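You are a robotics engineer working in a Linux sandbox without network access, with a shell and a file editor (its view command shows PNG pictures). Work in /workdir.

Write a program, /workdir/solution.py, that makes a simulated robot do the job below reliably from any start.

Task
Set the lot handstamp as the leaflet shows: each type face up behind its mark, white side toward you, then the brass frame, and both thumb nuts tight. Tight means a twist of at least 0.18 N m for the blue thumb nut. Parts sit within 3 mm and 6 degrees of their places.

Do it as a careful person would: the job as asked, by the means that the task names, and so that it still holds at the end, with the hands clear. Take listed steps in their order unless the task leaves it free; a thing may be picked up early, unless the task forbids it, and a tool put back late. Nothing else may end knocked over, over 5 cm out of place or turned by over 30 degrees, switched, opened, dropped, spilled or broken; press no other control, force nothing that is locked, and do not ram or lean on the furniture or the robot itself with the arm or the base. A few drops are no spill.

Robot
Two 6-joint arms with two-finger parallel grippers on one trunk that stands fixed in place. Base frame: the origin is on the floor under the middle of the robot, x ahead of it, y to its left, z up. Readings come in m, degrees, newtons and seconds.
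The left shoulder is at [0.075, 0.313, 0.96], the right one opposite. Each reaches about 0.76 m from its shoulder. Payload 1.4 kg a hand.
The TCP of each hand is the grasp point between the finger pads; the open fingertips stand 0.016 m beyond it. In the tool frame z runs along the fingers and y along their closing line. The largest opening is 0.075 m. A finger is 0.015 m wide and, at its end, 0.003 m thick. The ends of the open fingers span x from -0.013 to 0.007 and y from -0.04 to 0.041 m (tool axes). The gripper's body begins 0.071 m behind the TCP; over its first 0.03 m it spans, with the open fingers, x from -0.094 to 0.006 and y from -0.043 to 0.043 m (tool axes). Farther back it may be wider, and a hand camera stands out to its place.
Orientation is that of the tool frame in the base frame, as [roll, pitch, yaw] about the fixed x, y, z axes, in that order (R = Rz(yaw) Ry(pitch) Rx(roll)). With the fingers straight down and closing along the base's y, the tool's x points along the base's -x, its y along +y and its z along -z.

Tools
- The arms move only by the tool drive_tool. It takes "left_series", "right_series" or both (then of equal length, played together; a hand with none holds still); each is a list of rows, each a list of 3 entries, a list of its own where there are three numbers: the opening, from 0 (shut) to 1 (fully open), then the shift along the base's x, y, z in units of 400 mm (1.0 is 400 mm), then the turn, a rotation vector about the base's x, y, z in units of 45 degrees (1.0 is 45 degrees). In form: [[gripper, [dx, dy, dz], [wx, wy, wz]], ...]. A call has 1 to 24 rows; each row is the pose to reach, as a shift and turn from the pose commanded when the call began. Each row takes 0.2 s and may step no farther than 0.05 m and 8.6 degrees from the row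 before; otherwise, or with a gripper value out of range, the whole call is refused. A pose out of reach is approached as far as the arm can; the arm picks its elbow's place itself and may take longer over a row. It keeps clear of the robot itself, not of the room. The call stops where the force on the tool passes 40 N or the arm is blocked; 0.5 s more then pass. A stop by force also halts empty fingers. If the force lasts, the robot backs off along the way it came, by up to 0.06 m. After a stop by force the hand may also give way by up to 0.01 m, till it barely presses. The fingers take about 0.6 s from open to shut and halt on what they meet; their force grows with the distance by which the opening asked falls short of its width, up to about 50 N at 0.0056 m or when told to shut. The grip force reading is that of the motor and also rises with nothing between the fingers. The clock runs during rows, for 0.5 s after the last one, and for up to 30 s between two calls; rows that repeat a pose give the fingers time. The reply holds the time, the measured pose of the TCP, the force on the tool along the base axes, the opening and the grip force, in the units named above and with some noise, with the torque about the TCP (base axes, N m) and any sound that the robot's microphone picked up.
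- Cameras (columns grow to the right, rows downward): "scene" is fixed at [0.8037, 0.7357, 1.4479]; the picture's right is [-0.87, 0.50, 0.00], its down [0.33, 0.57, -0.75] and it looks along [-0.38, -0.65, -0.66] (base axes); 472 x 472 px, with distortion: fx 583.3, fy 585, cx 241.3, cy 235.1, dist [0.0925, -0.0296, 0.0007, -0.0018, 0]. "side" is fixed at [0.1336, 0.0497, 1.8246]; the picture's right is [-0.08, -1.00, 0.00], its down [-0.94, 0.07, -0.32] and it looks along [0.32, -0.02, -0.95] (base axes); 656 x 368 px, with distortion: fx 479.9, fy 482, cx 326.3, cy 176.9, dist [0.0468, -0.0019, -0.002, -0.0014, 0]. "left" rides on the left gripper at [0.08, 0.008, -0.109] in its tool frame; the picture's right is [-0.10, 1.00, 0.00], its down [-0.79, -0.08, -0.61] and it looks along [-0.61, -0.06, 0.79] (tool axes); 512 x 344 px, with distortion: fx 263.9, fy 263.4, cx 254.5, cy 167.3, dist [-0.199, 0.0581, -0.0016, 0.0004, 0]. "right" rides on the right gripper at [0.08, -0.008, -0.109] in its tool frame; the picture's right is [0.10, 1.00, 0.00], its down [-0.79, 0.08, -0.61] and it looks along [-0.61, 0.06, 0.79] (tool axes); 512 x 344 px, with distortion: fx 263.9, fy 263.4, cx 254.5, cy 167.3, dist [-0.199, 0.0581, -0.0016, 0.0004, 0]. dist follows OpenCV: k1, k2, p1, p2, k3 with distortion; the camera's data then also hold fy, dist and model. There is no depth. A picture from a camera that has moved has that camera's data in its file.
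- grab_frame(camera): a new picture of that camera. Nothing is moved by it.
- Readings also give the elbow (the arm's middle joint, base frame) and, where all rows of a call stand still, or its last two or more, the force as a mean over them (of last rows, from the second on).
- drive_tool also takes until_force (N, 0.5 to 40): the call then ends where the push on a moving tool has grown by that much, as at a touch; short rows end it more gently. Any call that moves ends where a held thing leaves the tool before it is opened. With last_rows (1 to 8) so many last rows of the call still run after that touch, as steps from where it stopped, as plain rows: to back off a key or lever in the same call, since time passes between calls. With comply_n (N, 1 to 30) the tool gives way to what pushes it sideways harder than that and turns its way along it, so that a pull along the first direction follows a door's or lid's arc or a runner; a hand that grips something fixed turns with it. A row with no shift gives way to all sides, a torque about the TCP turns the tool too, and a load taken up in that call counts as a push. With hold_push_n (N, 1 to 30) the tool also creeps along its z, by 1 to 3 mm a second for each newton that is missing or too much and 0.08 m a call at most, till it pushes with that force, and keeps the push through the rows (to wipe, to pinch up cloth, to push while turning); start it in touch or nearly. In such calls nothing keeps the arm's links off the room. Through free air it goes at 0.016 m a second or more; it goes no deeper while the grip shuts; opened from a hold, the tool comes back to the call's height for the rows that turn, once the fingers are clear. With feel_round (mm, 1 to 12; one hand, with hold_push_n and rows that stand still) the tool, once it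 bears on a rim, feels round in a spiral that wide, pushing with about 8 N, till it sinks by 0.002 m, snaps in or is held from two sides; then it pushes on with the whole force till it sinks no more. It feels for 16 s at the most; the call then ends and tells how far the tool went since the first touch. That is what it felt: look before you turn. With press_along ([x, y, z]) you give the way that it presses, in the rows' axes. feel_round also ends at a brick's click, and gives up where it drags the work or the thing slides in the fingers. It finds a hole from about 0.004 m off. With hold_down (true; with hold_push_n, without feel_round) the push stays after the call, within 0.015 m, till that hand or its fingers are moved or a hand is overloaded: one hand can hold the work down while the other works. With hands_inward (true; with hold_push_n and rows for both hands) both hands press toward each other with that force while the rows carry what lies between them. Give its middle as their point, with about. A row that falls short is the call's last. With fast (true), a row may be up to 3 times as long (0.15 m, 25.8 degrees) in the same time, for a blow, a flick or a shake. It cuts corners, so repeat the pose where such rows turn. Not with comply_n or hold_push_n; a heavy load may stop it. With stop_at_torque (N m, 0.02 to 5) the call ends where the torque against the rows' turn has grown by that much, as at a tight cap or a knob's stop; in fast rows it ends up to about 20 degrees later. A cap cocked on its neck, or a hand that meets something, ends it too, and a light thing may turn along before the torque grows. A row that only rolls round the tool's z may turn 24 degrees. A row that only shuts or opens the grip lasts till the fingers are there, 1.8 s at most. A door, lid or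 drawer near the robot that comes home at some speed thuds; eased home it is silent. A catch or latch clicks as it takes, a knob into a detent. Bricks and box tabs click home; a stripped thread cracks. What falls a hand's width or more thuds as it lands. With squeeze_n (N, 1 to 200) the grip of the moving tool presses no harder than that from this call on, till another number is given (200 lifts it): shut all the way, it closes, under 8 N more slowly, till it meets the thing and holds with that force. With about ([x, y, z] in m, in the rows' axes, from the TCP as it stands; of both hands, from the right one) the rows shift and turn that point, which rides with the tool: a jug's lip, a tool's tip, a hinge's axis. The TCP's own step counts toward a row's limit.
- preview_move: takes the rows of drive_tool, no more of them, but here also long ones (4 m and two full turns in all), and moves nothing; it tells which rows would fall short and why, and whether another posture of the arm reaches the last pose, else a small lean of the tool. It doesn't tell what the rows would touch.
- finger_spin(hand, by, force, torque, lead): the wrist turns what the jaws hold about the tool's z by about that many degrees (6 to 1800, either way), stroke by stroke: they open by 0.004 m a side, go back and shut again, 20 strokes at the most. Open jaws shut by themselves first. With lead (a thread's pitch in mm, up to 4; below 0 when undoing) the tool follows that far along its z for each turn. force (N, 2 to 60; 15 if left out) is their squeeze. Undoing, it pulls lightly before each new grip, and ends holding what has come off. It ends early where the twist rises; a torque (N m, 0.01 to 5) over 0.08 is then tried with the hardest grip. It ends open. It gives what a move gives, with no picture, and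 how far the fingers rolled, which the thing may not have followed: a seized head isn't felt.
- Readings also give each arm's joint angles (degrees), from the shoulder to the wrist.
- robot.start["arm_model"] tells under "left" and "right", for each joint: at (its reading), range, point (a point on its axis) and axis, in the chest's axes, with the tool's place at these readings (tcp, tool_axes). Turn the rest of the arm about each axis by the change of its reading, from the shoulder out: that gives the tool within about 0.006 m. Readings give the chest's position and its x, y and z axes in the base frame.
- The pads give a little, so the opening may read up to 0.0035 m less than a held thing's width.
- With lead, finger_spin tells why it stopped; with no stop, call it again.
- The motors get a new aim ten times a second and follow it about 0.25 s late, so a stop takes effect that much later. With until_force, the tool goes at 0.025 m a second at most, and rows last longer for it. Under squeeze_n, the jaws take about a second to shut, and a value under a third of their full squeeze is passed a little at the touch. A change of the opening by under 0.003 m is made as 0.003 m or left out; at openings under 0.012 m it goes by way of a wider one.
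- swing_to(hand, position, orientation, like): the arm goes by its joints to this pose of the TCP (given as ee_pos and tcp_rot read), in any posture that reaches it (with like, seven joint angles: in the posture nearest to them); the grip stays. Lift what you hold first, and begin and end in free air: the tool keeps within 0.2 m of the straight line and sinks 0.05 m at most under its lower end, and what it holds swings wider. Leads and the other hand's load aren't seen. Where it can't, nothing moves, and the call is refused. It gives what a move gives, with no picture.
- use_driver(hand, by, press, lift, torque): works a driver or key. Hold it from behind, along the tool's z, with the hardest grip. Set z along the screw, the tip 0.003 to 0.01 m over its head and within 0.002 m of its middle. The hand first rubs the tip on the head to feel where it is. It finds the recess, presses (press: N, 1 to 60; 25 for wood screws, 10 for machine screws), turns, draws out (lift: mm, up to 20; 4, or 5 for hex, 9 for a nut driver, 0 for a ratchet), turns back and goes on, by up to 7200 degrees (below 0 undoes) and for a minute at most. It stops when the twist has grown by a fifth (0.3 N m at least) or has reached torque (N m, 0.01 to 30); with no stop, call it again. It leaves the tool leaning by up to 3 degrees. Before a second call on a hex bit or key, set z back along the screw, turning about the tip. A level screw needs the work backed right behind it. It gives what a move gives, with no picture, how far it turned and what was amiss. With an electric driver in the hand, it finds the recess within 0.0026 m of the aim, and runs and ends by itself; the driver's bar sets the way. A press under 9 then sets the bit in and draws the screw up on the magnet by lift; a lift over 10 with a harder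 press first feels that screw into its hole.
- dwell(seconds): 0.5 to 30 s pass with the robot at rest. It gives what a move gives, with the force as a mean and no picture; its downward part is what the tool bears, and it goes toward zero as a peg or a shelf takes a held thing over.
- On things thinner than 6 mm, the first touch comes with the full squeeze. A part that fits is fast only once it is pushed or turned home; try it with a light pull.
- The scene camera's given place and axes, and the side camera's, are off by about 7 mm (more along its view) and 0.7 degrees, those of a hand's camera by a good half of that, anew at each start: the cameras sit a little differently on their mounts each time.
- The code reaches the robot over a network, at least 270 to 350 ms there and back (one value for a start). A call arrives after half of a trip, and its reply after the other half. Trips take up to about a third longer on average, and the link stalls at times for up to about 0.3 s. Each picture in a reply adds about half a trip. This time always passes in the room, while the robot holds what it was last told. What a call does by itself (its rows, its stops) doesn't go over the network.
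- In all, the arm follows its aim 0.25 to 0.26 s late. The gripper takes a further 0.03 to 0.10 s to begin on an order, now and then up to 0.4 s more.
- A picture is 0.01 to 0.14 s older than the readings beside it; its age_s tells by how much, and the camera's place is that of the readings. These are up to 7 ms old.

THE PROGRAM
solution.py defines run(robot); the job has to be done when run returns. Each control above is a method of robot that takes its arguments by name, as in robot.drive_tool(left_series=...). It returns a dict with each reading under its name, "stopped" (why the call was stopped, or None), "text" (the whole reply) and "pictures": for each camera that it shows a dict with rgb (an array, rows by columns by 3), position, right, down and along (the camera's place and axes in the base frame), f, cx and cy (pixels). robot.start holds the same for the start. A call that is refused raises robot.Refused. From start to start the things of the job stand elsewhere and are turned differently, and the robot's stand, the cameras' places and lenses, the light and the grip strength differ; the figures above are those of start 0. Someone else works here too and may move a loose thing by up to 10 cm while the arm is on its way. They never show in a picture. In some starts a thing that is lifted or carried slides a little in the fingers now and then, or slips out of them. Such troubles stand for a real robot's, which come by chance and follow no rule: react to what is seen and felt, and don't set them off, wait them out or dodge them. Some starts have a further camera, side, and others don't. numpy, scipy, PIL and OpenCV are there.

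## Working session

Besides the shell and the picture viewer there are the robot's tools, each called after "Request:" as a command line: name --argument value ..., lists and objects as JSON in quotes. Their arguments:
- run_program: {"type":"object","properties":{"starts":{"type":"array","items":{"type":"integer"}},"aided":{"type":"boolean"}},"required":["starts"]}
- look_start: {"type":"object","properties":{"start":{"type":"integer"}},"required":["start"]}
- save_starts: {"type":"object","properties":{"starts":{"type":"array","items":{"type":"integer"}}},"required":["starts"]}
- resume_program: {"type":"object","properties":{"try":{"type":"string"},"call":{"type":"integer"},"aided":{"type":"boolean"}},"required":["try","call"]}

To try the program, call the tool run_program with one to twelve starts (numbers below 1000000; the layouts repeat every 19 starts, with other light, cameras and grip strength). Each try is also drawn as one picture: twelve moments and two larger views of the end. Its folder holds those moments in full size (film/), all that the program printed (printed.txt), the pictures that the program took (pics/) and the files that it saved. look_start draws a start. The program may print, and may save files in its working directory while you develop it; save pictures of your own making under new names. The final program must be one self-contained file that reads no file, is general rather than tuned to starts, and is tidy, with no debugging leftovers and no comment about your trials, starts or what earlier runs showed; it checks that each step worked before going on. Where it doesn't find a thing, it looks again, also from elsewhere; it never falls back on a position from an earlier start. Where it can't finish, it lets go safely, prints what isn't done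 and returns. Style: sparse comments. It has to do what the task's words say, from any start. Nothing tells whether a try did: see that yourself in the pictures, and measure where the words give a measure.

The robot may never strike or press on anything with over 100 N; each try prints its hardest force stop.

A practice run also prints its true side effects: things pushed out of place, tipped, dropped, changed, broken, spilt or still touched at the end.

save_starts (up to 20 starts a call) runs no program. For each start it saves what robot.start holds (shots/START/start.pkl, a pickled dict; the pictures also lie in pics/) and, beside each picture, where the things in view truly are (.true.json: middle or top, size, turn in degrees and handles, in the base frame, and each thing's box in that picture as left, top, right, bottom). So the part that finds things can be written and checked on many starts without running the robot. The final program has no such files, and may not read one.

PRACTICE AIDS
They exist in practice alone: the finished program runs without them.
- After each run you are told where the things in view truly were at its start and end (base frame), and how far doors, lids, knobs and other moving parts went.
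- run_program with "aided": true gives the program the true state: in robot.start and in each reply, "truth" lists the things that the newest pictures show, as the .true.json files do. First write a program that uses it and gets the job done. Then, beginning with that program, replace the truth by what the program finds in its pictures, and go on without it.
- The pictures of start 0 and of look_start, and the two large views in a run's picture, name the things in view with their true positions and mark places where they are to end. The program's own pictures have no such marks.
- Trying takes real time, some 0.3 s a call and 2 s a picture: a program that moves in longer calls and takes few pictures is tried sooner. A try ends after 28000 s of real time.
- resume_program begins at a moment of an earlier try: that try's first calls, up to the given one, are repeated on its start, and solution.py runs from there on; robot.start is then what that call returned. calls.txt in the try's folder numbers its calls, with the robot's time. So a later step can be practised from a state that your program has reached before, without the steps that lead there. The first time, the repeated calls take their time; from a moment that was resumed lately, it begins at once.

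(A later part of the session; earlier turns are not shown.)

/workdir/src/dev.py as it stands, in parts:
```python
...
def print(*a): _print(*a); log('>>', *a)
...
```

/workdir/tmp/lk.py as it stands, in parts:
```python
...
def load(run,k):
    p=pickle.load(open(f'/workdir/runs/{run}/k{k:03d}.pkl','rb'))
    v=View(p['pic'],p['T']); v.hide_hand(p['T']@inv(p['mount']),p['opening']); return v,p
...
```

```bash
cd /workdir && cat src/dev.py; ls tmp src runs | head -150
```

```text
# ---- development harness
import pickle, time, sys, traceback, io
np.set_printoptions(precision=1, suppress=True, linewidth=170)
NAMES = {'letter l': 'L', 'letter o': 'O', 'letter t': 'T', 'letter e': 'E', 'letter f': 'F', 'figure one': '1', 'figure two': '2', 'figure three': '3', 'figure four': '4', 'figure five': '5', 'figure seven': '7', 'figure nine': '9'}
def s6(g): return '[%.1f %.1f %.1f | %.1f %.1f %.1f]' % (*g[:3], *(g[3:] / DEG))
def sp(T): return s6(gap(T, pose()))
TRACE = []
def log(*a): TRACE.append(' '.join(map(str, a)))
_print = print
def print(*a): _print(*a); log('>>', *a)
class Proxy:
    def __init__(s, r): s.r = r; s.n = 0; s.start = r.start; s.Refused = r.Refused; s.log = []; s.last = r.start
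    def __getattr__(s, k):
        f = getattr(s.r, k)
        def g(**kw):
            s.n += 1; out = f(**kw); s.last = out
            s.log.append((k, kw, {a: b for a, b in out.items() if a != 'pictures'}))
            if out.get('stopped'): log('   STOP', out['stopped'])
            for l in out.get('text', '').split('\n'):
                if 'sound' in l or 'thud' in l or 'click' in l or 'crack' in l: log('   SOUND', l)
            return out
        return g
def resume(robot, f):
    class U(pickle.Unpickler):
        def find_class(s, m, n): return globals()[n] if n in globals() and isinstance(globals()[n], type) else super().find_class(m, n)
    j, Dev.n = U(open('/workdir/runs/' + f, 'rb')).load(); j.robot = robot
    for a in j.arms: a.robot = robot
    return j
def fz(a): return 'F%s M%s o%.1f f%.0f' % (a.reply[a.side + '_contact_force'], a.reply[a.side + '_wrist_torque'], a.opening, a.reply[a.side + '_finger_force'])
def gs(g):
    R = g.tool[:3, :3]; return 'y%d t%d c%.1f' % (round(np.degrees(np.arctan2(-R[0, 1], R[1, 1]))), round(np.degrees(np.arccos(-R[2, 2]))), g.cost)
def short(x):
    if isinstance(x, Arm): return x.side
    if isinstance(x, Body): return x.name + sp(x.T)
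    if isinstance(x, Grip): return gs(x)
    if isinstance(x, np.ndarray): return sp(x) if x.shape == (4, 4) else str(x)
    if isinstance(x, (list, tuple)): return '(' + ' '.join(map(short, x)) + ')' if len(x) < 9 else '...'
    if isinstance(x, float): return '%.1f' % x
    return str(x)
class Dev(Job):
    n = 0
    def look(self, arm):
        before = arm.tool; self.edges = None; g0 = arm.grip
        pre = dict(marks=self.block.print_edges, bodies=[(b.name, b.T.copy(), b.doubt.copy(), b.holder is not None, b.seated) for b in self.bodies], tool=before, doubt=arm.camera_doubt(), mount=arm.mount, opening=arm.opening, side=arm.side, tint=arm.tint, grip=arm.grip, reading=arm.reading)
        try: super().look(arm); ok = True
        except Unseen: ok = False
        v = self.view; Dev.n += 1
        im = cv2.resize((255 * (v.rgb[:, :, ::-1] / 255) ** .7).astype(np.uint8), None, fx=2, fy=2, interpolation=cv2.INTER_CUBIC)
        if self.edges is not None and len(self.edges):
            e = self.edges; o, w, p, r = e.measure(v, np.array([b.T for b in e.bodies]), 2)
            for u, good in zip(v.project(p), abs(o) < 1): cv2.circle(im, tuple((((u + .5) * 2 - .5) * 16).astype(int)), 8, (0, 255, 0) if good else (255, 0, 255), -1, cv2.LINE_AA, 4)
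        cv2.imwrite('k%03d.jpg' % Dev.n, im[::-1, ::-1], [cv2.IMWRITE_JPEG_QUALITY, 85])
        pre.update(pic=dict(rgb=v.rgb, f=v.focal[0], fy=v.focal[1], cx=v.centre[0], cy=v.centre[1], dist=v.dist), T=v.T, after=[b.T.copy() for b in self.bodies], truth=self.robot.last.get('truth'))
        pickle.dump(pre, open('k%03d.pkl' % Dev.n, 'wb'))
        slid = gap(pose(-10 * Z) @ arm.grip @ inv(pose(-10 * Z) @ g0), pose()) if arm.held else None
        log('    k%03d %s t%.0f %.2f%s' % (Dev.n, arm.side[0], arm.reply['clock'], self.share, '' if ok else ' FAILED'), s6(gap(arm.tool, before)), ' '.join('%s:%d/%d' % (b.name.split()[-1], 100 * f[1], f[0]) for b, f in self.found.items() if b.kind != 'fixed' and norm(b.T[:3, 3] - arm.tool[:3, 3]) < 90 or b is self.block),
            ('held ' + sp(arm.held.T) + (' SLID ' + s6(slid) if norm(slid[:3]) > 1.5 or norm(slid[3:]) > 3 * DEG else '')) if arm.held else '')
        if not ok: raise Unseen('unseen')
    def take_stock(self, arm, *a):
        before = list(self.bodies); super().take_stock(arm, *a)
        gone = [b for b in before if b not in self.bodies and (b.name != UNREAD or not b.standing_type)]; new = [b for b in self.bodies if b not in before]
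        if gone or new: log('   stock', *['-' + short(b) for b in gone], *['+' + short(b) + '!' * int(b.sure) for b in new])
    def work(self, arm, *a):
        super().work(arm, *a); log('     work', sp(inv(self.block.T) @ arm.held.T), fz(arm))
    def ck(self, name):
        r = self.robot; self.robot = None; v = self.view; self.view = self.edges = None
        for a in self.arms: a.robot = None; a.reply = {k: x for k, x in a.reply.items() if k != 'pictures'}
        pickle.dump((self, Dev.n), open(name + '.ck', 'wb')); self.robot = r; self.view = v
        for a in self.arms: a.robot = r
        log('checkpoint', name, 'call', r.n)
    def persist(self, step, *a, **k):
        self.ck('c%d' % self.robot.n); t = time.process_time()
        try: return super().persist(step, *a, **k)
        finally: log('done', step.__name__, 'clock %.0f cpu %.0f' % (max(a.reply['clock'] for a in self.arms), time.process_time() - t)); open('trace.txt', 'w').write('\n'.join(TRACE))
def traced(cls, name, show=False):
    f = getattr(cls, name)
    @functools.wraps(f)
    def g(self, *a, **k):
        if not show: log(' ', name, *map(short, a))
        out = f(self, *a, **k)
        if show: log(' ', name, *map(short, a), '->', short(out))
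        return out
    setattr(Dev, name, g)
for _n in ('pick', 'put', 'view_from', 'clear_hand', 'take_back'): traced(Job, _n)
for _n in ('offset', 'strokes_for'): traced(Job, _n, True)
_tremble, _send = Arm.tremble, Arm.send
def tremble(self, tools, forces=(0, 0, 0), *a, **k):
    out = _tremble(self, tools, forces, *a, **k)
    if self.held and len(tools) > 2: log('     tremble', 'push' if np.any(forces) else '', sp(self.held.T), fz(self))
    return out
def send(self, aims, openings, may_stop=False, **k):
    out = _send(self, aims, openings, may_stop, **k)
    if may_stop: log('     send', len(aims), sp(self.tool @ inv(pose(axes=DOWN))), fz(self))
    return out
Arm.tremble, Arm.send = tremble, send
def run(robot):
    p = Proxy(robot)
    try: main(p)
    except Exception: print(traceback.format_exc())
    open('trace.txt', 'w').write('\n'.join(TRACE))
    pickle.dump(p.log, open('log.pkl', 'wb'))
def finish(job, stage):
    for stage in (stage, job.leave):
        try: stage()
        except (Trouble, job.robot.Refused) as trouble: print('Stopped:', trouble)
    print('Not done: ' + ', '.join(job.undone()) if job.undone() else 'The handstamp is set.')
def main(robot):
    job = Dev(robot); finish(job, job.do)
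import types as _t
_m = sys.modules['devmod'] = _t.ModuleType('devmod')
for _k, _v in list(globals().items()):
    if isinstance(_v, type) and _v.__module__ == __name__: _v.__module__ = 'devmod'; setattr(_m, _k, _v)
runs:
002_start1
003_start0
004_start0
005_start10
006_start10
007_start10
008_start10
009_start10
010_start10
011_start10
012_start10
013_start10
014_start10
015_start10
016_start10
017_start10
018_start10
019_start12
020_start12
021_start10
022_start10
023_start10
024_start10
025_start10
026_start10
027_start10
028_start10
029_start10
031_start100
031_start103
031_start106
031_start108
031_start111
031_start114
032_start100
032_start103
032_start108
032_start111
033_start100
033_start111
034_start111
035_start100
035_start111

src:
a_geom.py
b_model.py
c_vision.py
c_vision2.py
d_arm.py
dev.py
e_plan.py
f_bench.py
g_job.py
x1.py
x10.py
x2.py
x3.py
x4.py
x5.py
x6.py
x7.py
x8.py
x9.py

tmp:
G.pkl
V.npy
b1.py
ba0.py
ba1.py
ba2.py
c1.py
ed.py
f1.py
f2.py
fake.py
flex.py
g1.py
k1.py
k2.py
k3.py
list.txt
lk.py
m.jpg
m.png
m1.png
m2.png
m_scene_0.png
m_scene_1.png
m_scene_2.png
m_scene_3.png
m_side_0.png
m_side_1.png
m_side_2.png
m_side_3.png
mm.py
mont.py
mount10.pkl
o1.py
o1.txt
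o2.txt
org.py
p1.py
p2.py
pl1.py
pl2.py
poses.pkl
poses2.pkl
poses3.pkl
q1.py
q2.py
q3.py
sift.pkl
src_old
t1.py
t2.py
tr.py
v1.png
v1.py
v2.png
v2.py
v3.py
v4.py
z.py
z2.py
```

```bash
cd /workdir && sed -n 255,445p runs/035_start100/trace.txt | cut -c1-200
```

```text
  offset type T[0.5 -21.9 16.0 | -0.0 0.0 0.1] 0.0 -> -0.8
  offset type O[0.3 -35.7 16.0 | 0.0 0.2 0.1] 0.0 -> None
  offset type L[0.5 -49.5 16.0 | -0.0 0.0 0.1] 0.0 -> -0.1
  view_from [ 0.4 -7.3 46.7] 50
    k107 r t742 0.76 [-0.5 0.6 0.1 | 0.1 0.0 0.0] block:67/160 frame:64/161 
  offset type 2[0.4 21.5 15.9 | -0.1 0.0 0.1] 0.0 -> 0.0
  offset type O[0.3 -35.7 16.0 | 0.1 0.3 0.1] 0.0 -> None
  view_from [  0.3 -35.7  46.7] 50
    k108 r t746 0.76 [-0.3 0.1 1.1 | 0.0 -0.2 0.1] block:69/149 
  offset type O[0.4 -35.6 16.0 | -0.1 0.0 0.1] 0.0 -> -0.3
done spread_line clock 746 cpu 14
checkpoint c336 call 336
  pick right thumb nut[25.1 -195.3 -0.4 | -0.3 -0.1 74.2] y-60 t0 c0.0
    k109 r t750 0.74 [0.2 0.2 -0.9 | 0.1 -0.1 -0.2] block:81/109 nut:89/64 nut:91/60 
    k110 r t753 0.81 [-1.1 0.5 -0.5 | -0.0 0.2 -0.0] block:73/106 F:66/85 1:73/53 nut:82/65 nut:91/64 
     send 2 [21.4 -196.5 18.4 | -0.2 -0.1 14.0] F[-0.7, -0.3, 0.2] M[-0.04, 0.03, -0.06] o25.3 f21
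    k111 r t760 0.85 [-0.6 -0.1 -0.2 | 0.1 0.1 0.0] block:74/97 F:79/104 1:66/46 nut:79/37 nut:83/75 held [24.5 -195.8 0.1 | -0.3 -0.4 74.0]
    k112 r t763 0.77 [0.6 -0.1 -0.1 | 0.1 -0.1 -0.1] block:70/119 nut:74/36 nut:91/60 held [24.4 -195.6 45.2 | -0.2 -0.2 74.0]
    k113 r t771 0.71 [-0.1 0.2 0.1 | -0.1 -0.2 0.2] block:71/155 3:63/3 nut:95/38 held [-1.6 93.3 66.2 | -0.6 -0.0 0.2]
    k114 r t778 0.69 [1.4 -2.0 0.2 | -0.2 -0.2 -0.3] block:67/178 3:0/8 nut:87/36 held [0.0 92.3 49.8 | -0.5 -0.2 0.0]
    k115 r t785 0.69 [0.2 -0.3 -0.2 | -0.0 -0.1 0.0] block:68/167 nut:90/36 held [0.7 94.3 53.4 | -0.3 -0.2 0.2]
     tremble  [0.9 96.0 44.0 | 0.3 -0.3 -0.0] F[-0.6, -0.8, 0.8] M[-0.02, -0.02, -0.02] o25.3 f20
     tremble push [1.8 95.6 43.5 | 0.3 -0.3 -0.1] F[-0.7, 0.6, 3.6] M[-0.02, -0.04, 0.0] o25.3 f21
     tremble push [0.9 95.3 43.5 | 0.4 -0.5 -0.2] F[-2.2, -1.4, 2.3] M[-0.02, 0.0, 0.0] o25.3 f20
     tremble push [1.0 94.9 43.4 | 0.5 -0.6 -0.2] F[-1.6, -1.3, 2.5] M[0.02, 0.01, 0.01] o25.3 f21
     tremble push [1.8 94.1 43.8 | 0.4 -0.5 -0.3] F[0.0, 0.2, 3.4] M[-0.02, -0.03, -0.03] o25.3 f20
     tremble push [-0.8 94.2 39.9 | 0.4 -0.7 -0.1] F[0.7, 0.5, 1.5] M[-0.02, 0.07, 0.03] o24.8 f22
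    k116 r t819 0.70 [0.6 0.3 -0.2 | -0.0 -0.2 -0.0] block:72/189 nut:96/36 held [-0.3 94.7 39.7 | 0.1 -1.1 -0.2]
  strokes_for [ 0.2 94.2 32.9] -> (right 10 110 -60)
    k117 r t830 0.70 [1.9 -2.0 -1.9 | 0.2 0.3 -0.1] block:56/51 9:50/31 3:42/38 nut:100/63 
    k118 r t832 0.60 [-0.0 -0.5 -0.1 | -0.0 0.2 0.1] block:67/71 9:54/56 2:40/62 3:51/77 nut:98/75 
     send 1 [1.4 89.2 55.1 | 9.6 -6.6 109.5] F[-2.1, -1.1, -0.6] M[0.09, -0.14, 0.04] o26.1 f13
     send 26 [-1.9 97.1 54.5 | -5.8 -9.3 -59.9] F[-0.6, 0.5, -2.0] M[0.06, -0.11, 0.03] o26.1 f12
     send 1 [0.8 90.5 57.9 | 10.1 -6.4 109.7] F[-0.9, -0.6, 0.0] M[0.03, 0.02, -0.01] o26.2 f13
     send 26 [-1.6 96.5 57.6 | -5.7 -9.2 -59.9] F[-0.6, -0.8, -0.1] M[0.1, -0.07, 0.04] o26.2 f12
    k119 r t869 0.61 [1.5 -0.8 0.2 | -0.0 0.0 -0.0] block:61/65 9:55/56 2:40/63 3:46/77 nut:95/75 
     send 1 [2.6 88.9 57.9 | 9.8 -6.6 109.5] F[-1.2, -1.5, -0.4] M[0.06, -0.06, -0.01] o25.9 f9
     send 26 [-1.5 96.8 57.1 | -5.4 -9.3 -59.6] F[-0.4, 0.4, 0.3] M[0.0, 0.0, 0.04] o25.8 f8
     send 1 [1.1 91.9 58.1 | 9.8 -6.7 109.8] F[-2.0, -1.4, -1.1] M[0.02, -0.06, -0.01] o24.8 f12
     send 26 [-1.1 95.7 57.6 | -5.7 -9.6 -59.9] F[-2.2, -1.7, 0.9] M[0.0, -0.08, 0.05] o24.6 f12
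    k120 r t906 0.62 [0.1 0.0 -0.2 | 0.0 0.2 -0.1] block:63/71 9:42/57 2:47/64 3:52/80 nut:100/79 
     send 1 [1.4 91.1 57.6 | 10.0 -6.9 109.4] F[-0.1, -1.8, 0.8] M[0.03, 0.08, -0.01] o25.8 f13
     send 26 [-0.8 95.2 56.6 | -5.8 -9.6 -60.0] F[-2.5, -1.7, 0.5] M[0.0, -0.07, 0.04] o25.8 f12
     send 1 [1.3 91.2 57.6 | 10.0 -6.7 109.7] F[0.3, 0.5, 1.4] M[0.04, -0.02, 0.0] o26.2 f14
     send 26 [-0.5 95.4 56.8 | -5.7 -9.7 -59.8] F[0.0, -0.6, 0.1] M[-0.02, 0.06, 0.06] o26.2 f14
    k121 r t942 0.61 [0.4 -0.6 0.4 | -0.3 0.1 0.0] block:64/65 9:51/56 2:41/64 3:51/83 nut:94/78 
     send 1 [2.1 89.6 57.0 | 9.8 -6.4 109.6] F[-1.7, -2.1, 1.2] M[0.08, -0.06, -0.06] o26.2 f11
     send 26 [-1.4 95.3 56.1 | -5.7 -9.6 -60.1] F[-2.5, -1.5, 0.3] M[-0.05, -0.01, 0.05] o26.1 f11
     send 1 [1.7 91.0 56.2 | 9.9 -6.8 109.5] F[0.6, -0.2, 0.3] M[0.0, -0.02, -0.04] o25.3 f6
     send 26 [-0.8 95.0 55.3 | -6.0 -9.5 -59.8] F[-3.3, -3.0, -1.1] M[0.08, -0.1, 0.07] o24.6 f12
    k122 r t978 0.62 [-0.2 -0.1 0.1 | -0.0 0.2 0.2] block:54/71 9:46/57 2:49/69 3:45/76 nut:94/78 
     send 1 [1.2 91.2 57.0 | 10.0 -6.6 110.0] F[0.2, -0.5, 0.9] M[0.03, -0.12, 0.04] o25.8 f11
     send 26 [-1.2 94.5 56.0 | -6.0 -9.5 -59.8] F[-3.1, -2.2, 0.0] M[0.02, -0.08, 0.03] o25.6 f10
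     send 1 [1.6 90.5 56.4 | 9.9 -6.6 109.8] F[-0.3, -1.0, 1.3] M[0.04, -0.07, 0.01] o26.2 f13
     send 26 [-1.2 94.4 55.5 | -5.9 -9.6 -59.9] F[-3.1, -1.4, 0.6] M[-0.03, -0.07, 0.05] o26.2 f12
    k123 r t1015 0.64 [0.4 0.2 0.4 | -0.2 0.1 -0.2] block:64/62 9:51/56 2:38/68 3:47/77 nut:96/79 
     send 1 [2.1 90.9 56.7 | 10.0 -6.5 109.6] F[0.5, -0.1, 0.7] M[-0.01, 0.06, -0.01] o26.1 f14
     send 26 [-0.6 94.3 55.2 | -5.8 -9.7 -59.9] F[-2.8, -1.6, 0.8] M[-0.08, 0.03, 0.01] o25.9 f14
     send 1 [2.1 90.2 55.5 | 9.8 -6.5 109.7] F[-0.1, 0.2, 0.7] M[-0.03, 0.05, -0.06] o25.3 f8
     send 26 [-0.9 95.1 54.6 | -5.6 -9.6 -59.9] F[0.2, -1.1, 0.3] M[-0.1, 0.06, 0.03] o24.6 f11
    k124 r t1051 0.62 [0.1 -0.1 0.4 | -0.0 0.1 0.0] block:57/64 9:48/55 2:38/71 3:60/79 nut:95/78 
     send 1 [1.6 91.5 54.9 | 10.1 -6.6 109.6] F[-1.6, -0.7, 0.1] M[0.08, -0.07, -0.01] o25.8 f12
     send 26 [-0.5 94.2 54.6 | -5.8 -9.9 -59.6] F[-0.9, -0.7, -0.6] M[-0.04, 0.03, 0.06] o25.6 f11
     send 1 [1.6 91.2 55.6 | 9.9 -6.9 109.8] F[-1.6, -2.3, 0.5] M[0.05, -0.09, -0.05] o26.2 f12
   STOP stopped in row 22 (right hand): the held thing left the tool; the commanded pose is now the measured one
     send 26 [17.3 84.5 56.6 | -3.4 -14.4 -27.9] F[-0.4, -0.8, -0.7] M[0.02, -0.02, -0.01] o0.0 f14
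    k125 r t1089 0.62 [0.2 0.0 -0.0 | -0.1 0.1 0.0] block:60/64 9:48/56 2:43/74 3:45/76 nut:94/79 
     send 1 [2.3 90.7 53.6 | 9.9 -6.8 109.6] F[-0.7, -0.9, 0.2] M[-0.04, 0.07, -0.05] o25.8 f59
     send 2 [2.4 90.3 53.9 | 9.6 -7.0 108.0] F[2.2, 0.6, 1.2] M[-0.12, 0.26, 0.25] o25.8 f59
     send 2 [2.2 90.3 53.9 | 9.3 -7.0 105.4] F[0.3, -0.7, -2.0] M[0.0, 0.1, 0.23] o25.8 f59
     send 2 [2.1 90.4 53.8 | 9.1 -7.2 102.9] F[-0.3, -0.8, -2.0] M[-0.07, 0.01, 0.35] o25.8 f59
     send 2 [2.5 89.4 53.9 | 8.7 -7.3 99.9] F[0.8, -0.4, -1.7] M[-0.1, 0.19, 0.24] o25.8 f59
     send 2 [2.3 89.4 53.9 | 8.4 -7.5 97.3] F[0.8, -0.2, 0.1] M[-0.02, 0.21, 0.33] o25.8 f59
     send 2 [2.2 89.3 53.9 | 8.0 -7.6 94.4] F[1.9, 0.8, 0.5] M[-0.02, 0.24, 0.33] o25.8 f59
     send 2 [1.5 90.0 53.9 | 7.7 -7.7 91.4] F[1.0, 1.0, 0.3] M[0.0, 0.17, 0.36] o25.8 f59
     send 2 [1.3 89.9 54.0 | 7.4 -7.9 88.7] F[1.9, 0.2, 0.9] M[-0.03, 0.2, 0.38] o25.8 f59
     send 2 [1.4 89.7 54.0 | 7.1 -8.1 85.8] F[2.0, 0.6, 1.3] M[-0.08, 0.19, 0.41] o25.8 f58
     send 2 [1.9 89.6 54.2 | 6.8 -8.4 82.5] F[3.5, 1.0, -0.1] M[-0.11, 0.2, 0.3] o25.8 f59
     send 2 [1.7 90.3 54.1 | 6.5 -8.8 79.1] F[2.9, 1.9, 1.4] M[-0.08, 0.23, 0.26] o25.4 f59
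     send 2 [1.3 91.0 53.8 | 6.2 -9.1 76.0] F[1.2, -0.3, 0.7] M[-0.01, 0.15, 0.24] o25.3 f59
     send 1 [1.9 90.6 54.3 | 9.4 -6.7 109.6] F[-0.9, -2.2, -0.1] M[0.14, -0.2, -0.02] o24.2 f59
     send 2 [2.9 89.8 54.5 | 9.3 -6.9 108.7] F[1.3, -0.5, -0.2] M[-0.08, 0.0, 0.26] o24.2 f59
     send 2 [2.8 89.8 54.5 | 9.0 -7.0 106.7] F[2.5, 0.7, 0.6] M[-0.09, 0.14, 0.45] o24.2 f59
     send 2 [2.5 90.0 54.4 | 8.7 -7.1 104.1] F[1.1, 0.0, -1.0] M[-0.03, 0.06, 0.52] o24.2 f59
done fit_nut clock 1120 cpu 9
checkpoint c483 call 483
  pick right thumb nut[43.2 -250.3 -0.4 | 0.3 -1.3 -18.8] y0 t0 c0.0
    k126 r t1130 0.69 [-0.3 2.9 -0.8 | 0.0 -0.8 0.0] block:31/19 nut:91/64 
    k127 r t1135 0.78 [-0.1 0.8 -0.0 | -0.0 -0.0 0.1] block:59/8 nut:91/65 
     send 2 [40.4 -249.5 18.3 | 0.1 -1.3 -18.5] F[0.8, -1.0, 0.3] M[0.0, -0.04, 0.05] o25.1 f21
    k128 r t1141 0.75 [-1.3 1.0 0.6 | 0.2 0.2 -0.1] nut:89/39 held [42.7 -249.6 0.7 | 0.3 -1.2 -18.7]
    k129 r t1144 0.81 [-0.3 -0.5 -0.4 | 0.1 -0.3 0.0] block:30/20 nut:93/39 held [42.7 -250.4 44.6 | 0.4 -1.3 -18.7]
    k130 r t1148 0.72 [-0.2 0.5 0.1 | -0.0 -0.1 -0.1] block:54/170 L:68/70 O:65/64 nut:95/35 held [1.1 -93.2 65.1 | 0.2 0.1 -0.2]
    k131 r t1155 0.71 [0.3 -0.6 -0.2 | -0.1 -0.0 -0.1] block:71/179 L:61/69 O:54/73 T:48/45 nut:91/30 held [0.8 -93.7 48.8 | -0.0 -0.2 -0.2]
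    k132 r t1159 0.72 [0.4 0.2 -0.2 | -0.0 -0.1 0.0] block:70/179 L:77/62 O:56/69 T:48/44 nut:84/29 held [0.7 -93.3 50.5 | -0.0 -0.2 -0.0]
     tremble  [3.8 -92.2 46.9 | 0.3 -0.7 0.1] F[-0.9, 0.2, 0.8] M[0.0, -0.01, -0.01] o24.5 f22
     tremble push [4.5 -92.7 43.5 | 0.0 -1.0 0.0] F[1.1, 0.4, 2.5] M[0.01, 0.0, 0.0] o24.5 f22
     tremble push [1.9 -92.6 43.2 | 0.0 -0.9 0.0] F[0.7, -0.5, 1.1] M[0.02, -0.02, 0.01] o24.5 f22
     tremble push [1.4 -92.9 43.2 | 0.3 -0.8 -0.2] F[-0.8, 0.2, 3.1] M[0.02, 0.0, -0.01] o24.5 f22
     tremble push [1.2 -93.5 43.3 | 0.2 -0.7 0.0] F[-0.6, 0.4, 2.2] M[-0.01, -0.01, 0.02] o24.5 f22
     tremble push [0.7 -94.0 43.3 | 0.1 -0.9 -0.2] F[-0.4, -0.7, 1.4] M[0.03, -0.03, -0.02] o24.5 f22
     tremble  [0.6 -93.2 50.2 | -0.1 0.1 -0.2] F[-0.3, -1.3, 0.1] M[-0.03, -0.01, -0.01] o24.5 f22
    k133 r t1202 0.74 [0.1 0.5 -0.3 | -0.0 -0.1 0.0] block:66/177 L:74/61 O:54/67 T:49/44 nut:89/29 held [1.3 -94.0 50.2 | -0.1 -0.1 -0.3]
    k134 r t1209 0.75 [-0.1 -0.8 -0.1 | -0.0 0.0 -0.2] block:66/178 L:79/62 O:60/71 T:52/43 nut:86/32 held [0.4 -94.5 49.5 | -0.2 0.0 -0.3]
     tremble  [0.6 -93.2 43.2 | 0.0 -0.1 -0.2] F[0.4, -0.5, 0.2] M[0.01, 0.01, 0.02] o24.5 f22
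     tremble push [0.0 -94.2 39.7 | -0.1 0.0 -0.0] F[-1.5, -0.2, -0.1] M[0.21, -0.1, 0.01] o24.5 f22
    k135 r t1219 0.72 [-0.4 0.2 -0.1 | -0.0 0.0 0.0] block:63/182 L:79/80 O:50/82 T:59/56 nut:83/37 held [-0.3 -94.0 39.6 | -0.1 -0.1 -0.1]
  strokes_for [  0.1 -93.7  33.1] -> (right 10 100 -70)
    k136 r t1228 0.75 [1.2 -1.0 0.2 | 0.1 0.1 -0.2] block:79/49 L:45/24 nut:97/63 
    k137 r t1230 0.75 [0.2 -0.0 0.3 | -0.0 0.1 -0.0] block:78/49 L:69/28 O:59/51 T:65/14 nut:93/74 
     send 1 [0.9 -97.5 58.8 | 8.5 -7.4 100.1] F[-0.7, -0.2, 1.7] M[0.01, 0.0, -0.03] o25.8 f12
     send 26 [-1.1 -91.0 58.2 | -6.5 -8.8 -69.7] F[-2.4, -0.3, 0.1] M[0.04, -0.02, 0.03] o24.8 f7
     send 1 [1.0 -98.3 58.3 | 9.0 -7.0 99.7] F[-0.9, -0.7, 0.9] M[0.02, 0.02, 0.01] o25.8 f12
     send 26 [-1.2 -90.6 58.1 | -6.5 -8.8 -69.6] F[-1.1, -0.2, -0.6] M[0.03, 0.0, 0.04] o25.6 f11
    k138 r t1266 0.73 [0.0 -0.5 0.4 | 0.1 0.2 -0.1] block:51/55 L:69/28 O:52/51 T:67/14 nut:94/74 
     send 1 [0.9 -98.2 58.5 | 9.2 -7.2 99.8] F[0.0, 0.4, 0.6] M[0.05, -0.08, -0.02] o26.4 f13
     send 26 [-1.1 -91.7 58.0 | -6.6 -9.0 -69.5] F[-0.6, -0.3, 0.7] M[-0.06, 0.06, 0.06] o26.2 f12
     send 1 [0.3 -96.8 58.5 | 9.1 -7.2 99.7] F[-0.2, -1.3, 0.9] M[-0.04, 0.06, 0.01] o26.1 f11
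     send 26 [-0.9 -92.1 57.8 | -6.8 -9.0 -69.7] F[-1.5, -1.5, -0.7] M[-0.01, -0.01, 0.03] o26.1 f11
    k139 r t1302 0.74 [0.7 -0.2 -0.1 | -0.1 0.1 0.1] block:47/53 L:56/29 O:65/51 T:65/14 nut:94/73 
     send 1 [1.2 -98.5 57.7 | 8.8 -7.0 99.7] F[-0.3, -0.9, 0.8] M[0.0, 0.05, 0.02] o25.3 f8
     send 26 [-0.9 -91.2 57.1 | -6.5 -8.8 -69.6] F[-1.2, -0.4, 0.3] M[-0.02, 0.02, 0.01] o24.6 f11
     send 1 [1.0 -97.7 58.3 | 9.2 -7.3 99.6] F[-0.1, -0.5, 0.4] M[0.01, -0.02, 0.01] o25.8 f12
     send 26 [-0.8 -91.6 57.9 | -6.7 -9.2 -69.9] F[-0.3, -1.4, 1.0] M[-0.01, 0.07, 0.01] o25.8 f11
    k140 r t1338 0.76 [-0.1 -0.0 -0.0 | 0.1 0.1 0.0] block:64/46 L:50/29 O:68/51 T:65/14 nut:91/75 
     send 1 [1.2 -97.5 57.3 | 9.1 -7.2 99.7] F[-0.3, -1.5, 0.1] M[0.03, 0.06, -0.03] o26.2 f14
     send 26 [-1.1 -91.7 56.4 | -6.8 -9.2 -69.7] F[-2.8, -0.7, 0.3] M[0.02, -0.03, 0.04] o26.2 f14
     send 1 [0.9 -98.2 57.3 | 8.9 -7.2 99.7] F[-0.3, -0.3, 0.0] M[-0.01, -0.02, -0.04] o26.1 f11
     send 26 [-1.3 -92.1 56.7 | -6.6 -9.0 -69.9] F[-1.1, -0.2, 0.5] M[-0.02, 0.0, 0.02] o25.9 f11
    k141 r t1374 0.75 [0.3 0.0 0.2 | -0.1 -0.0 0.0] block:71/46 L:62/27 O:68/51 T:67/14 nut:97/75 
     send 1 [1.0 -97.1 57.3 | 9.0 -7.5 99.8] F[-0.1, -1.3, -0.6] M[-0.04, 0.01, 0.0] o25.1 f7
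     send 26 [-0.5 -92.8 56.4 | -6.7 -9.3 -69.7] F[-0.7, -1.0, -0.6] M[0.03, -0.09, 0.03] o24.6 f11
     send 1 [1.2 -96.5 56.0 | 9.1 -7.4 99.8] F[0.5, -2.2, 1.0] M[0.05, 0.1, 0.03] o25.8 f12
     send 26 [-0.2 -92.6 55.5 | -6.8 -9.5 -69.6] F[-0.9, -1.2, 1.7] M[-0.02, 0.01, 0.06] o25.6 f11
    k142 r t1409 0.75 [-0.3 -0.3 -0.0 | 0.1 -0.1 -0.0] block:64/46 L:56/29 O:67/51 T:67/14 nut:100/78 
     send 1 [1.1 -97.3 56.4 | 8.9 -7.4 99.5] F[-1.8, -0.9, 0.7] M[0.02, -0.1, 0.01] o26.2 f14
     send 26 [-0.6 -92.7 56.1 | -6.7 -9.3 -69.7] F[-1.5, -1.0, 0.0] M[-0.04, 0.09, 0.03] o26.2 f14
     send 1 [1.0 -97.5 55.0 | 9.0 -7.3 99.9] F[-0.5, -0.5, -0.1] M[0.0, -0.02, -0.04] o26.1 f12
     send 26 [-0.9 -92.3 54.7 | -6.8 -9.2 -70.1] F[-1.3, -0.9, -0.1] M[0.01, -0.06, 0.06] o25.9 f11
    k143 r t1445 0.76 [0.4 0.0 0.2 | 0.0 0.0 0.0] block:36/54 L:61/29 O:64/56 T:68/18 nut:84/83 
     send 1 [1.1 -96.6 55.5 | 9.1 -7.2 99.8] F[-0.2, 0.6, 0.5] M[0.02, -0.03, 0.01] o24.8 f11
     send 26 [-1.3 -90.8 55.3 | -6.6 -9.1 -69.1] F[-1.1, 0.0, 0.4] M[0.05, -0.03, 0.09] o26.2 f12
     send 1 [1.1 -96.6 55.0 | 9.0 -7.3 99.6] F[-1.5, -1.4, -0.1] M[0.04, -0.09, -0.06] o25.3 f12
   STOP stopped in row 24 (right hand): the held thing left the tool; the commanded pose is now the measured one
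     send 26 [8.9 -109.8 56.8 | -7.9 -13.3 -57.4] F[0.4, -1.2, 0.3] M[-0.01, -0.01, -0.01] o0.0 f36
    k144 r t1482 0.74 [-0.0 0.0 -0.1 | -0.0 -0.0 -0.1] block:38/53 L:57/29 O:58/47 T:34/13 nut:96/82 
     send 1 [1.8 -98.3 54.1 | 8.7 -7.4 99.5] F[-1.2, 0.0, -0.4] M[0.1, -0.13, -0.07] o25.3 f59
     send 2 [2.1 -99.0 54.3 | 8.6 -7.4 97.9] F[-0.3, -0.6, -0.6] M[0.0, -0.05, 0.09] o25.1 f59
     send 2 [1.7 -98.5 54.4 | 8.3 -7.6 94.2] F[0.7, 0.9, 0.4] M[-0.04, 0.16, 0.09] o24.6 f59
     send 2 [1.5 -98.7 54.3 | 7.9 -7.6 91.4] F[0.3, 1.0, -0.1] M[-0.11, 0.16, 0.05] o24.2 f59
     send 2 [1.5 -99.6 54.7 | 7.7 -7.7 89.3] F[2.6, -1.2, 0.1] M[0.02, 0.0, 0.19] o24.0 f59
     send 2 [1.2 -99.7 54.5 | 7.5 -7.8 86.5] F[2.3, -0.1, 2.0] M[-0.04, 0.15, 0.26] o24.0 f59
     send 2 [0.8 -99.4 54.5 | 7.1 -7.9 83.8] F[2.2, -0.8, 0.9] M[-0.01, 0.22, 0.24] o24.0 f59
     send 2 [0.5 -99.2 54.5 | 6.8 -8.0 80.9] F[0.7, -0.2, 0.3] M[0.02, -0.1, 0.28] o24.0 f59
     send 2 [0.3 -99.1 54.5 | 6.5 -8.1 77.9] F[0.7, -0.2, 0.4] M[-0.01, -0.04, 0.28] o24.0 f59
     send 2 [0.3 -99.7 54.4 | 6.2 -8.3 74.9] F[-0.6, -1.1, 0.5] M[-0.01, -0.06, 0.26] o24.0 f60
     send 2 [-0.0 -99.3 54.4 | 5.8 -8.3 72.1] F[1.4, -1.2, 0.6] M[0.01, 0.19, 0.29] o24.0 f59
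     send 2 [-0.4 -99.5 54.4 | 5.6 -8.4 69.1] F[1.2, -0.1, 0.2] M[0.07, 0.18, 0.31] o24.0 f59
     send 2 [-0.6 -99.4 54.4 | 5.2 -8.5 66.2] F[0.2, -1.5, 0.9] M[0.17, 0.03, 0.31] o24.0 f59
     send 1 [1.5 -98.4 53.9 | 8.7 -7.4 99.6] F[-1.7, -1.9, 0.0] M[-0.02, 0.07, -0.01] o25.3 f58
     send 2 [1.4 -99.4 54.0 | 8.6 -7.4 98.8] F[-0.2, -0.7, -0.9] M[-0.01, 0.14, 0.25] o25.3 f59
     send 2 [1.2 -99.5 53.9 | 8.5 -7.5 96.0] F[1.5, -1.6, -0.5] M[0.03, 0.18, 0.27] o25.3 f59
     send 2 [0.8 -99.0 54.0 | 8.1 -7.5 93.1] F[0.5, -1.0, 0.5] M[0.07, 0.24, 0.32] o25.3 f59
     send 2 [0.5 -98.7 54.1 | 7.8 -7.7 90.1] F[2.9, -1.6, 0.9] M[0.16, 0.27, 0.35] o25.3 f59
     send 2 [0.3 -98.7 54.2 | 7.5 -7.7 87.3] F[1.6, -1.7, 0.1] M[0.13, 0.21, 0.36] o25.3 f59
     send 2 [0.3 -99.6 54.0 | 7.1 -8.0 84.4] F[1.5, -0.6, 0.5] M[0.1, 0.23, 0.38] o25.3 f59
     send 2 [0.3 -100.1 54.3 | 6.9 -8.2 81.5] F[1.5, -0.4, 0.1] M[0.04, 0.25, 0.37] o25.3 f59
     send 2 [-0.0 -100.0 54.3 | 6.7 -8.3 78.5] F[2.1, -0.9, 0.3] M[0.12, 0.26, 0.3] o25.3 f59
     send 2 [-0.2 -99.8 54.3 | 6.4 -8.3 75.8] F[2.3, -2.3, -0.5] M[0.13, 0.16, 0.39] o25.3 f59
     send 2 [-0.7 -99.7 54.1 | 6.1 -8.5 73.1] F[1.7, -1.5, 0.4] M[0.13, 0.22, 0.43] o25.3 f59
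     send 2 [-1.0 -99.4 53.9 | 5.9 -8.5 70.3] F[1.2, -0.6, 0.5] M[0.11, 0.23, 0.47] o25.3 f59
     send 2 [-1.2 -99.3 53.9 | 5.6 -8.6 67.1] F[2.4, -1.6, 0.5] M[0.17, 0.23, 0.45] o25.3 f60
     send 1 [1.5 -97.8 54.4 | 8.8 -7.6 99.8] F[0.4, 0.0, 0.7] M[0.01, 0.01, -0.01] o26.2 f11
     send 26 [-3.1 -87.3 55.3 | -6.0 -8.0 -68.7] F[-1.2, 1.4, -0.7] M[-0.01, -0.03, 0.16] o25.4 f13
    k145 r t1542 0.75 [0.2 -0.3 0.2 | 0.0 -0.1 0.2] block:35/55 L:64/30 O:64/54 T:67/13 nut:96/82 
     send 1 [1.2 -98.3 54.3 | 8.7 -7.4 100.1] F[0.0, 0.1, 0.9] M[-0.01, 0.15, -0.01] o25.8 f59
     send 2 [1.7 -99.1 54.5 | 8.6 -7.4 99.4] F[0.1, -1.6, -0.9] M[0.01, -0.08, 0.36] o25.8 f58
     send 2 [1.4 -98.7 54.4 | 8.2 -7.5 96.5] F[0.7, -0.8, -0.3] M[-0.01, 0.12, 0.42] o25.8 f58
     send 2 [0.9 -98.2 54.3 | 8.1 -7.6 93.4] F[0.7, -0.4, -0.3] M[-0.03, 0.19, 0.38] o25.4 f60
     send 2 [1.0 -98.4 54.3 | 7.7 -7.9 89.8] F[1.0, 0.5, 0.3] M[-0.04, 0.19, 0.24] o25.3 f59
     send 2 [0.7 -96.8 54.4 | 7.5 -8.1 86.2] F[0.8, 1.0, -0.2] M[-0.06, 0.13, 0.15] o25.0 f59
     send 2 [0.9 -97.0 54.4 | 7.2 -8.5 82.6] F[1.1, 1.0, 1.1] M[-0.07, 0.2, 0.1] o24.5 f59
     send 2 [0.9 -96.5 54.5 | 7.0 -8.8 80.0] F[1.9, 0.2, 0.2] M[0.01, 0.05, 0.05] o24.2 f59
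     send 2 [1.0 -96.5 54.5 | 6.8 -8.9 78.0] F[1.0, 0.4, 0.0] M[-0.02, 0.22, 0.25] o24.0 f60
     send 2 [1.0 -96.4 54.6 | 6.5 -9.0 76.0] F[0.7, 0.0, 0.8] M[0.04, 0.24, 0.47] o23.8 f59
     send 2 [1.0 -96.5 54.6 | 6.3 -9.0 73.6] F[1.0, -1.3, -1.1] M[0.08, 0.23, 0.51] o23.8 f59
done fit_nut clock 1563 cpu 5
checkpoint c668 call 668
  clear_hand
done clear_hand clock 1564 cpu 0
checkpoint c669 call 669
```

View /workdir/start0/pics/000_scene.png

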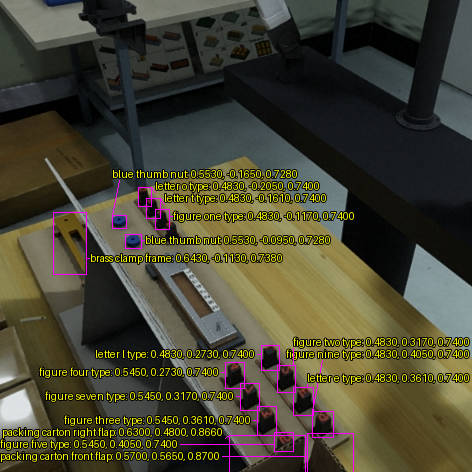

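```bash
cd /workdir && cat tmp/fake.py | head -40; python - <<'E'
import json
d=json.load(open('shots/111/pics/000_scene.true.json')) if __import__('os').path.exists('shots/111/pics/000_scene.true.json') else None
print(json.dumps(d)[:2500])
E
ls shots/111 shots/111/pics; ls runs/035_start111 | head -20; cat tmp/ed.py
```

```text
import sys,pickle,json,glob,time; sys.path.insert(0,'/workdir')
import numpy as np
exec(open('/workdir/core.py').read()+open('/workdir/src/dev.py').read())
ORG={0:(528,100),1:(528,-100),2:(428,-50),3:(528,100),4:(428,-50),5:(428,-100),6:(428,-100),7:(428,-100),8:(478,50),9:(428,-50),10:(428,0),11:(528,-100),12:(528,0),13:(528,50),14:(528,50),15:(478,0),16:(528,100),17:(478,50),18:(478,50)}
FRAME_PLACE=(115,-213,12)
class Fake:
    Refused=Exception
    def __init__(s,n): s.start=pickle.load(open(f'/workdir/shots/{n}/start.pkl','rb'))
def job(n):
    j=Job(Fake(n))
    for a in j.arms: a.base=pose(-np.array((*ORG[n%19],722.)))
    return j
{"time_s": 0.0, "things": [{"name": "figure nine type", "centre": [0.483, 0.405, 0.74], "size": [0.014, 0.024, 0.036], "yaw": -90.0, "tilt": 0, "foot_top_z": [0.722, 0.758], "box": [169, 223, 177, 235]}, {"name": "figure two type", "centre": [0.483, 0.317, 0.74], "size": [0.014, 0.024, 0.036], "yaw": -90.0, "tilt": 0, "foot_top_z": [0.722, 0.758], "box": [186, 233, 194, 246]}, {"name": "letter l type", "centre": [0.483, 0.257, 0.741], "size": [0.014, 0.024, 0.036], "yaw": 107.0, "tilt": 1, "foot_top_z": [0.723, 0.759], "box": [199, 241, 207, 254]}, {"name": "figure three type", "centre": [0.545, 0.361, 0.74], "size": [0.014, 0.024, 0.036], "yaw": -90.0, "tilt": 0, "foot_top_z": [0.722, 0.758], "box": [192, 221, 200, 233]}, {"name": "figure seven type", "centre": [0.545, 0.317, 0.74], "size": [0.014, 0.024, 0.036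], "yaw": -90.0, "tilt": 0, "foot_top_z": [0.722, 0.757], "box": [201, 226, 209, 238]}, {"name": "figure four type", "centre": [0.545, 0.273, 0.74], "size": [0.014, 0.024, 0.036], "yaw": -90.0, "tilt": 0, "foot_top_z": [0.722, 0.757], "box": [210, 232, 218, 244]}, {"name": "letter t type", "centre": [0.483, -0.161, 0.74], "size": [0.014, 0.024, 0.036], "yaw": -90.0, "tilt": 0, "foot_top_z": [0.722, 0.757], "box": [300, 302, 310, 316]}, {"name": "letter o type", "centre": [0.483, -0.205, 0.74], "size": [0.014, 0.024, 0.036], "yaw": -90.0, "tilt": 0, "foot_top_z": [0.722, 0.758], "box": [312, 310, 322, 324]}, {"name": "brass clamp frame", "centre": [0.643, -0.113, 0.738], "size": [0.221, 0.04, 0.008], "yaw": -90.0, "tilt": 0, "foot_top_z": [0.734, 0.742], "box": [309, 267, 363, 298]}, {"name": "blue thumb nut", "centre": [0.553, -0.095, 0.728], "size": [0.027, 0.027, 0.013], "yaw": -90.0, "tilt": 0, "foot_top_z": [0.722, 0.735], "box": [299, 285, 308, 294]}, {"name": "blue thumb nut", "centre": [0.545, -0.173, 0.728], "size": [0.027, 0.027, 0.013], "yaw": 131.0, "tilt": 0, "foot_top_z": [0.722, 0.735], "box": [317, 299, 328, 308]}, {"name": "packing carton front flap", "centre": [0.57, 0.565, 0.87], "handles": [[0.568, 0.565, 0.892]], "moves": "turns", "axis": [0.0, -1.0, 0.0], "pivot": [0.573, 0.565, 0.842], "now": 6.0, "shut_open": [-90.0, 60.0], "box": [143, 154, 177, 184]}, {"name": "letter e type", "centre": [0.483, 0.361, 0.74], "size": [0.014, 0.024, 0.036], "yaw": -90.0, "tilt": 0, "foot_top_z": [0.722, 0.757], "box": [177, 229, 186, 241]}, {"name": "packing carton left flap", "centre": [0.63, 0.65, 0.866], "handles": [[0.63, 0.653, 0.888]], "
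shots/111:
pics
start.pkl

shots/111/pics:
000_left.json
000_left.png
000_left.true.json
000_right.json
000_right.png
000_right.true.json
000_scene.json
000_scene.png
000_scene.true.json
000_side.json
000_side.png
000_side.true.json
c0.ck
c207.ck
c237.ck
c27.ck
c318.ck
c48.ck
c490.ck
c572.ck
c657.ck
c690.ck
c93.ck
calls.txt
film
film.png
k001.jpg
k001.pkl
k002.jpg
k002.pkl
k003.jpg
k003.pkl
class Ed:
    def __init__(s,p): s.p='/workdir/src/'+p; s.s=open(s.p).read()
    def __enter__(s): return s
    def __call__(s,a,b):
        assert s.s.count(a)==1,(s.s.count(a),a)
        s.s=s.s.replace(a,b)
    def between(s,a,b,new):
        i=s.s.index(a); j=s.s.index(b,i+1); s.s=s.s[:i]+new+s.s[j:]
    def __exit__(s,t,*a):
        if t is None: open(s.p,'w').write(s.s)
```

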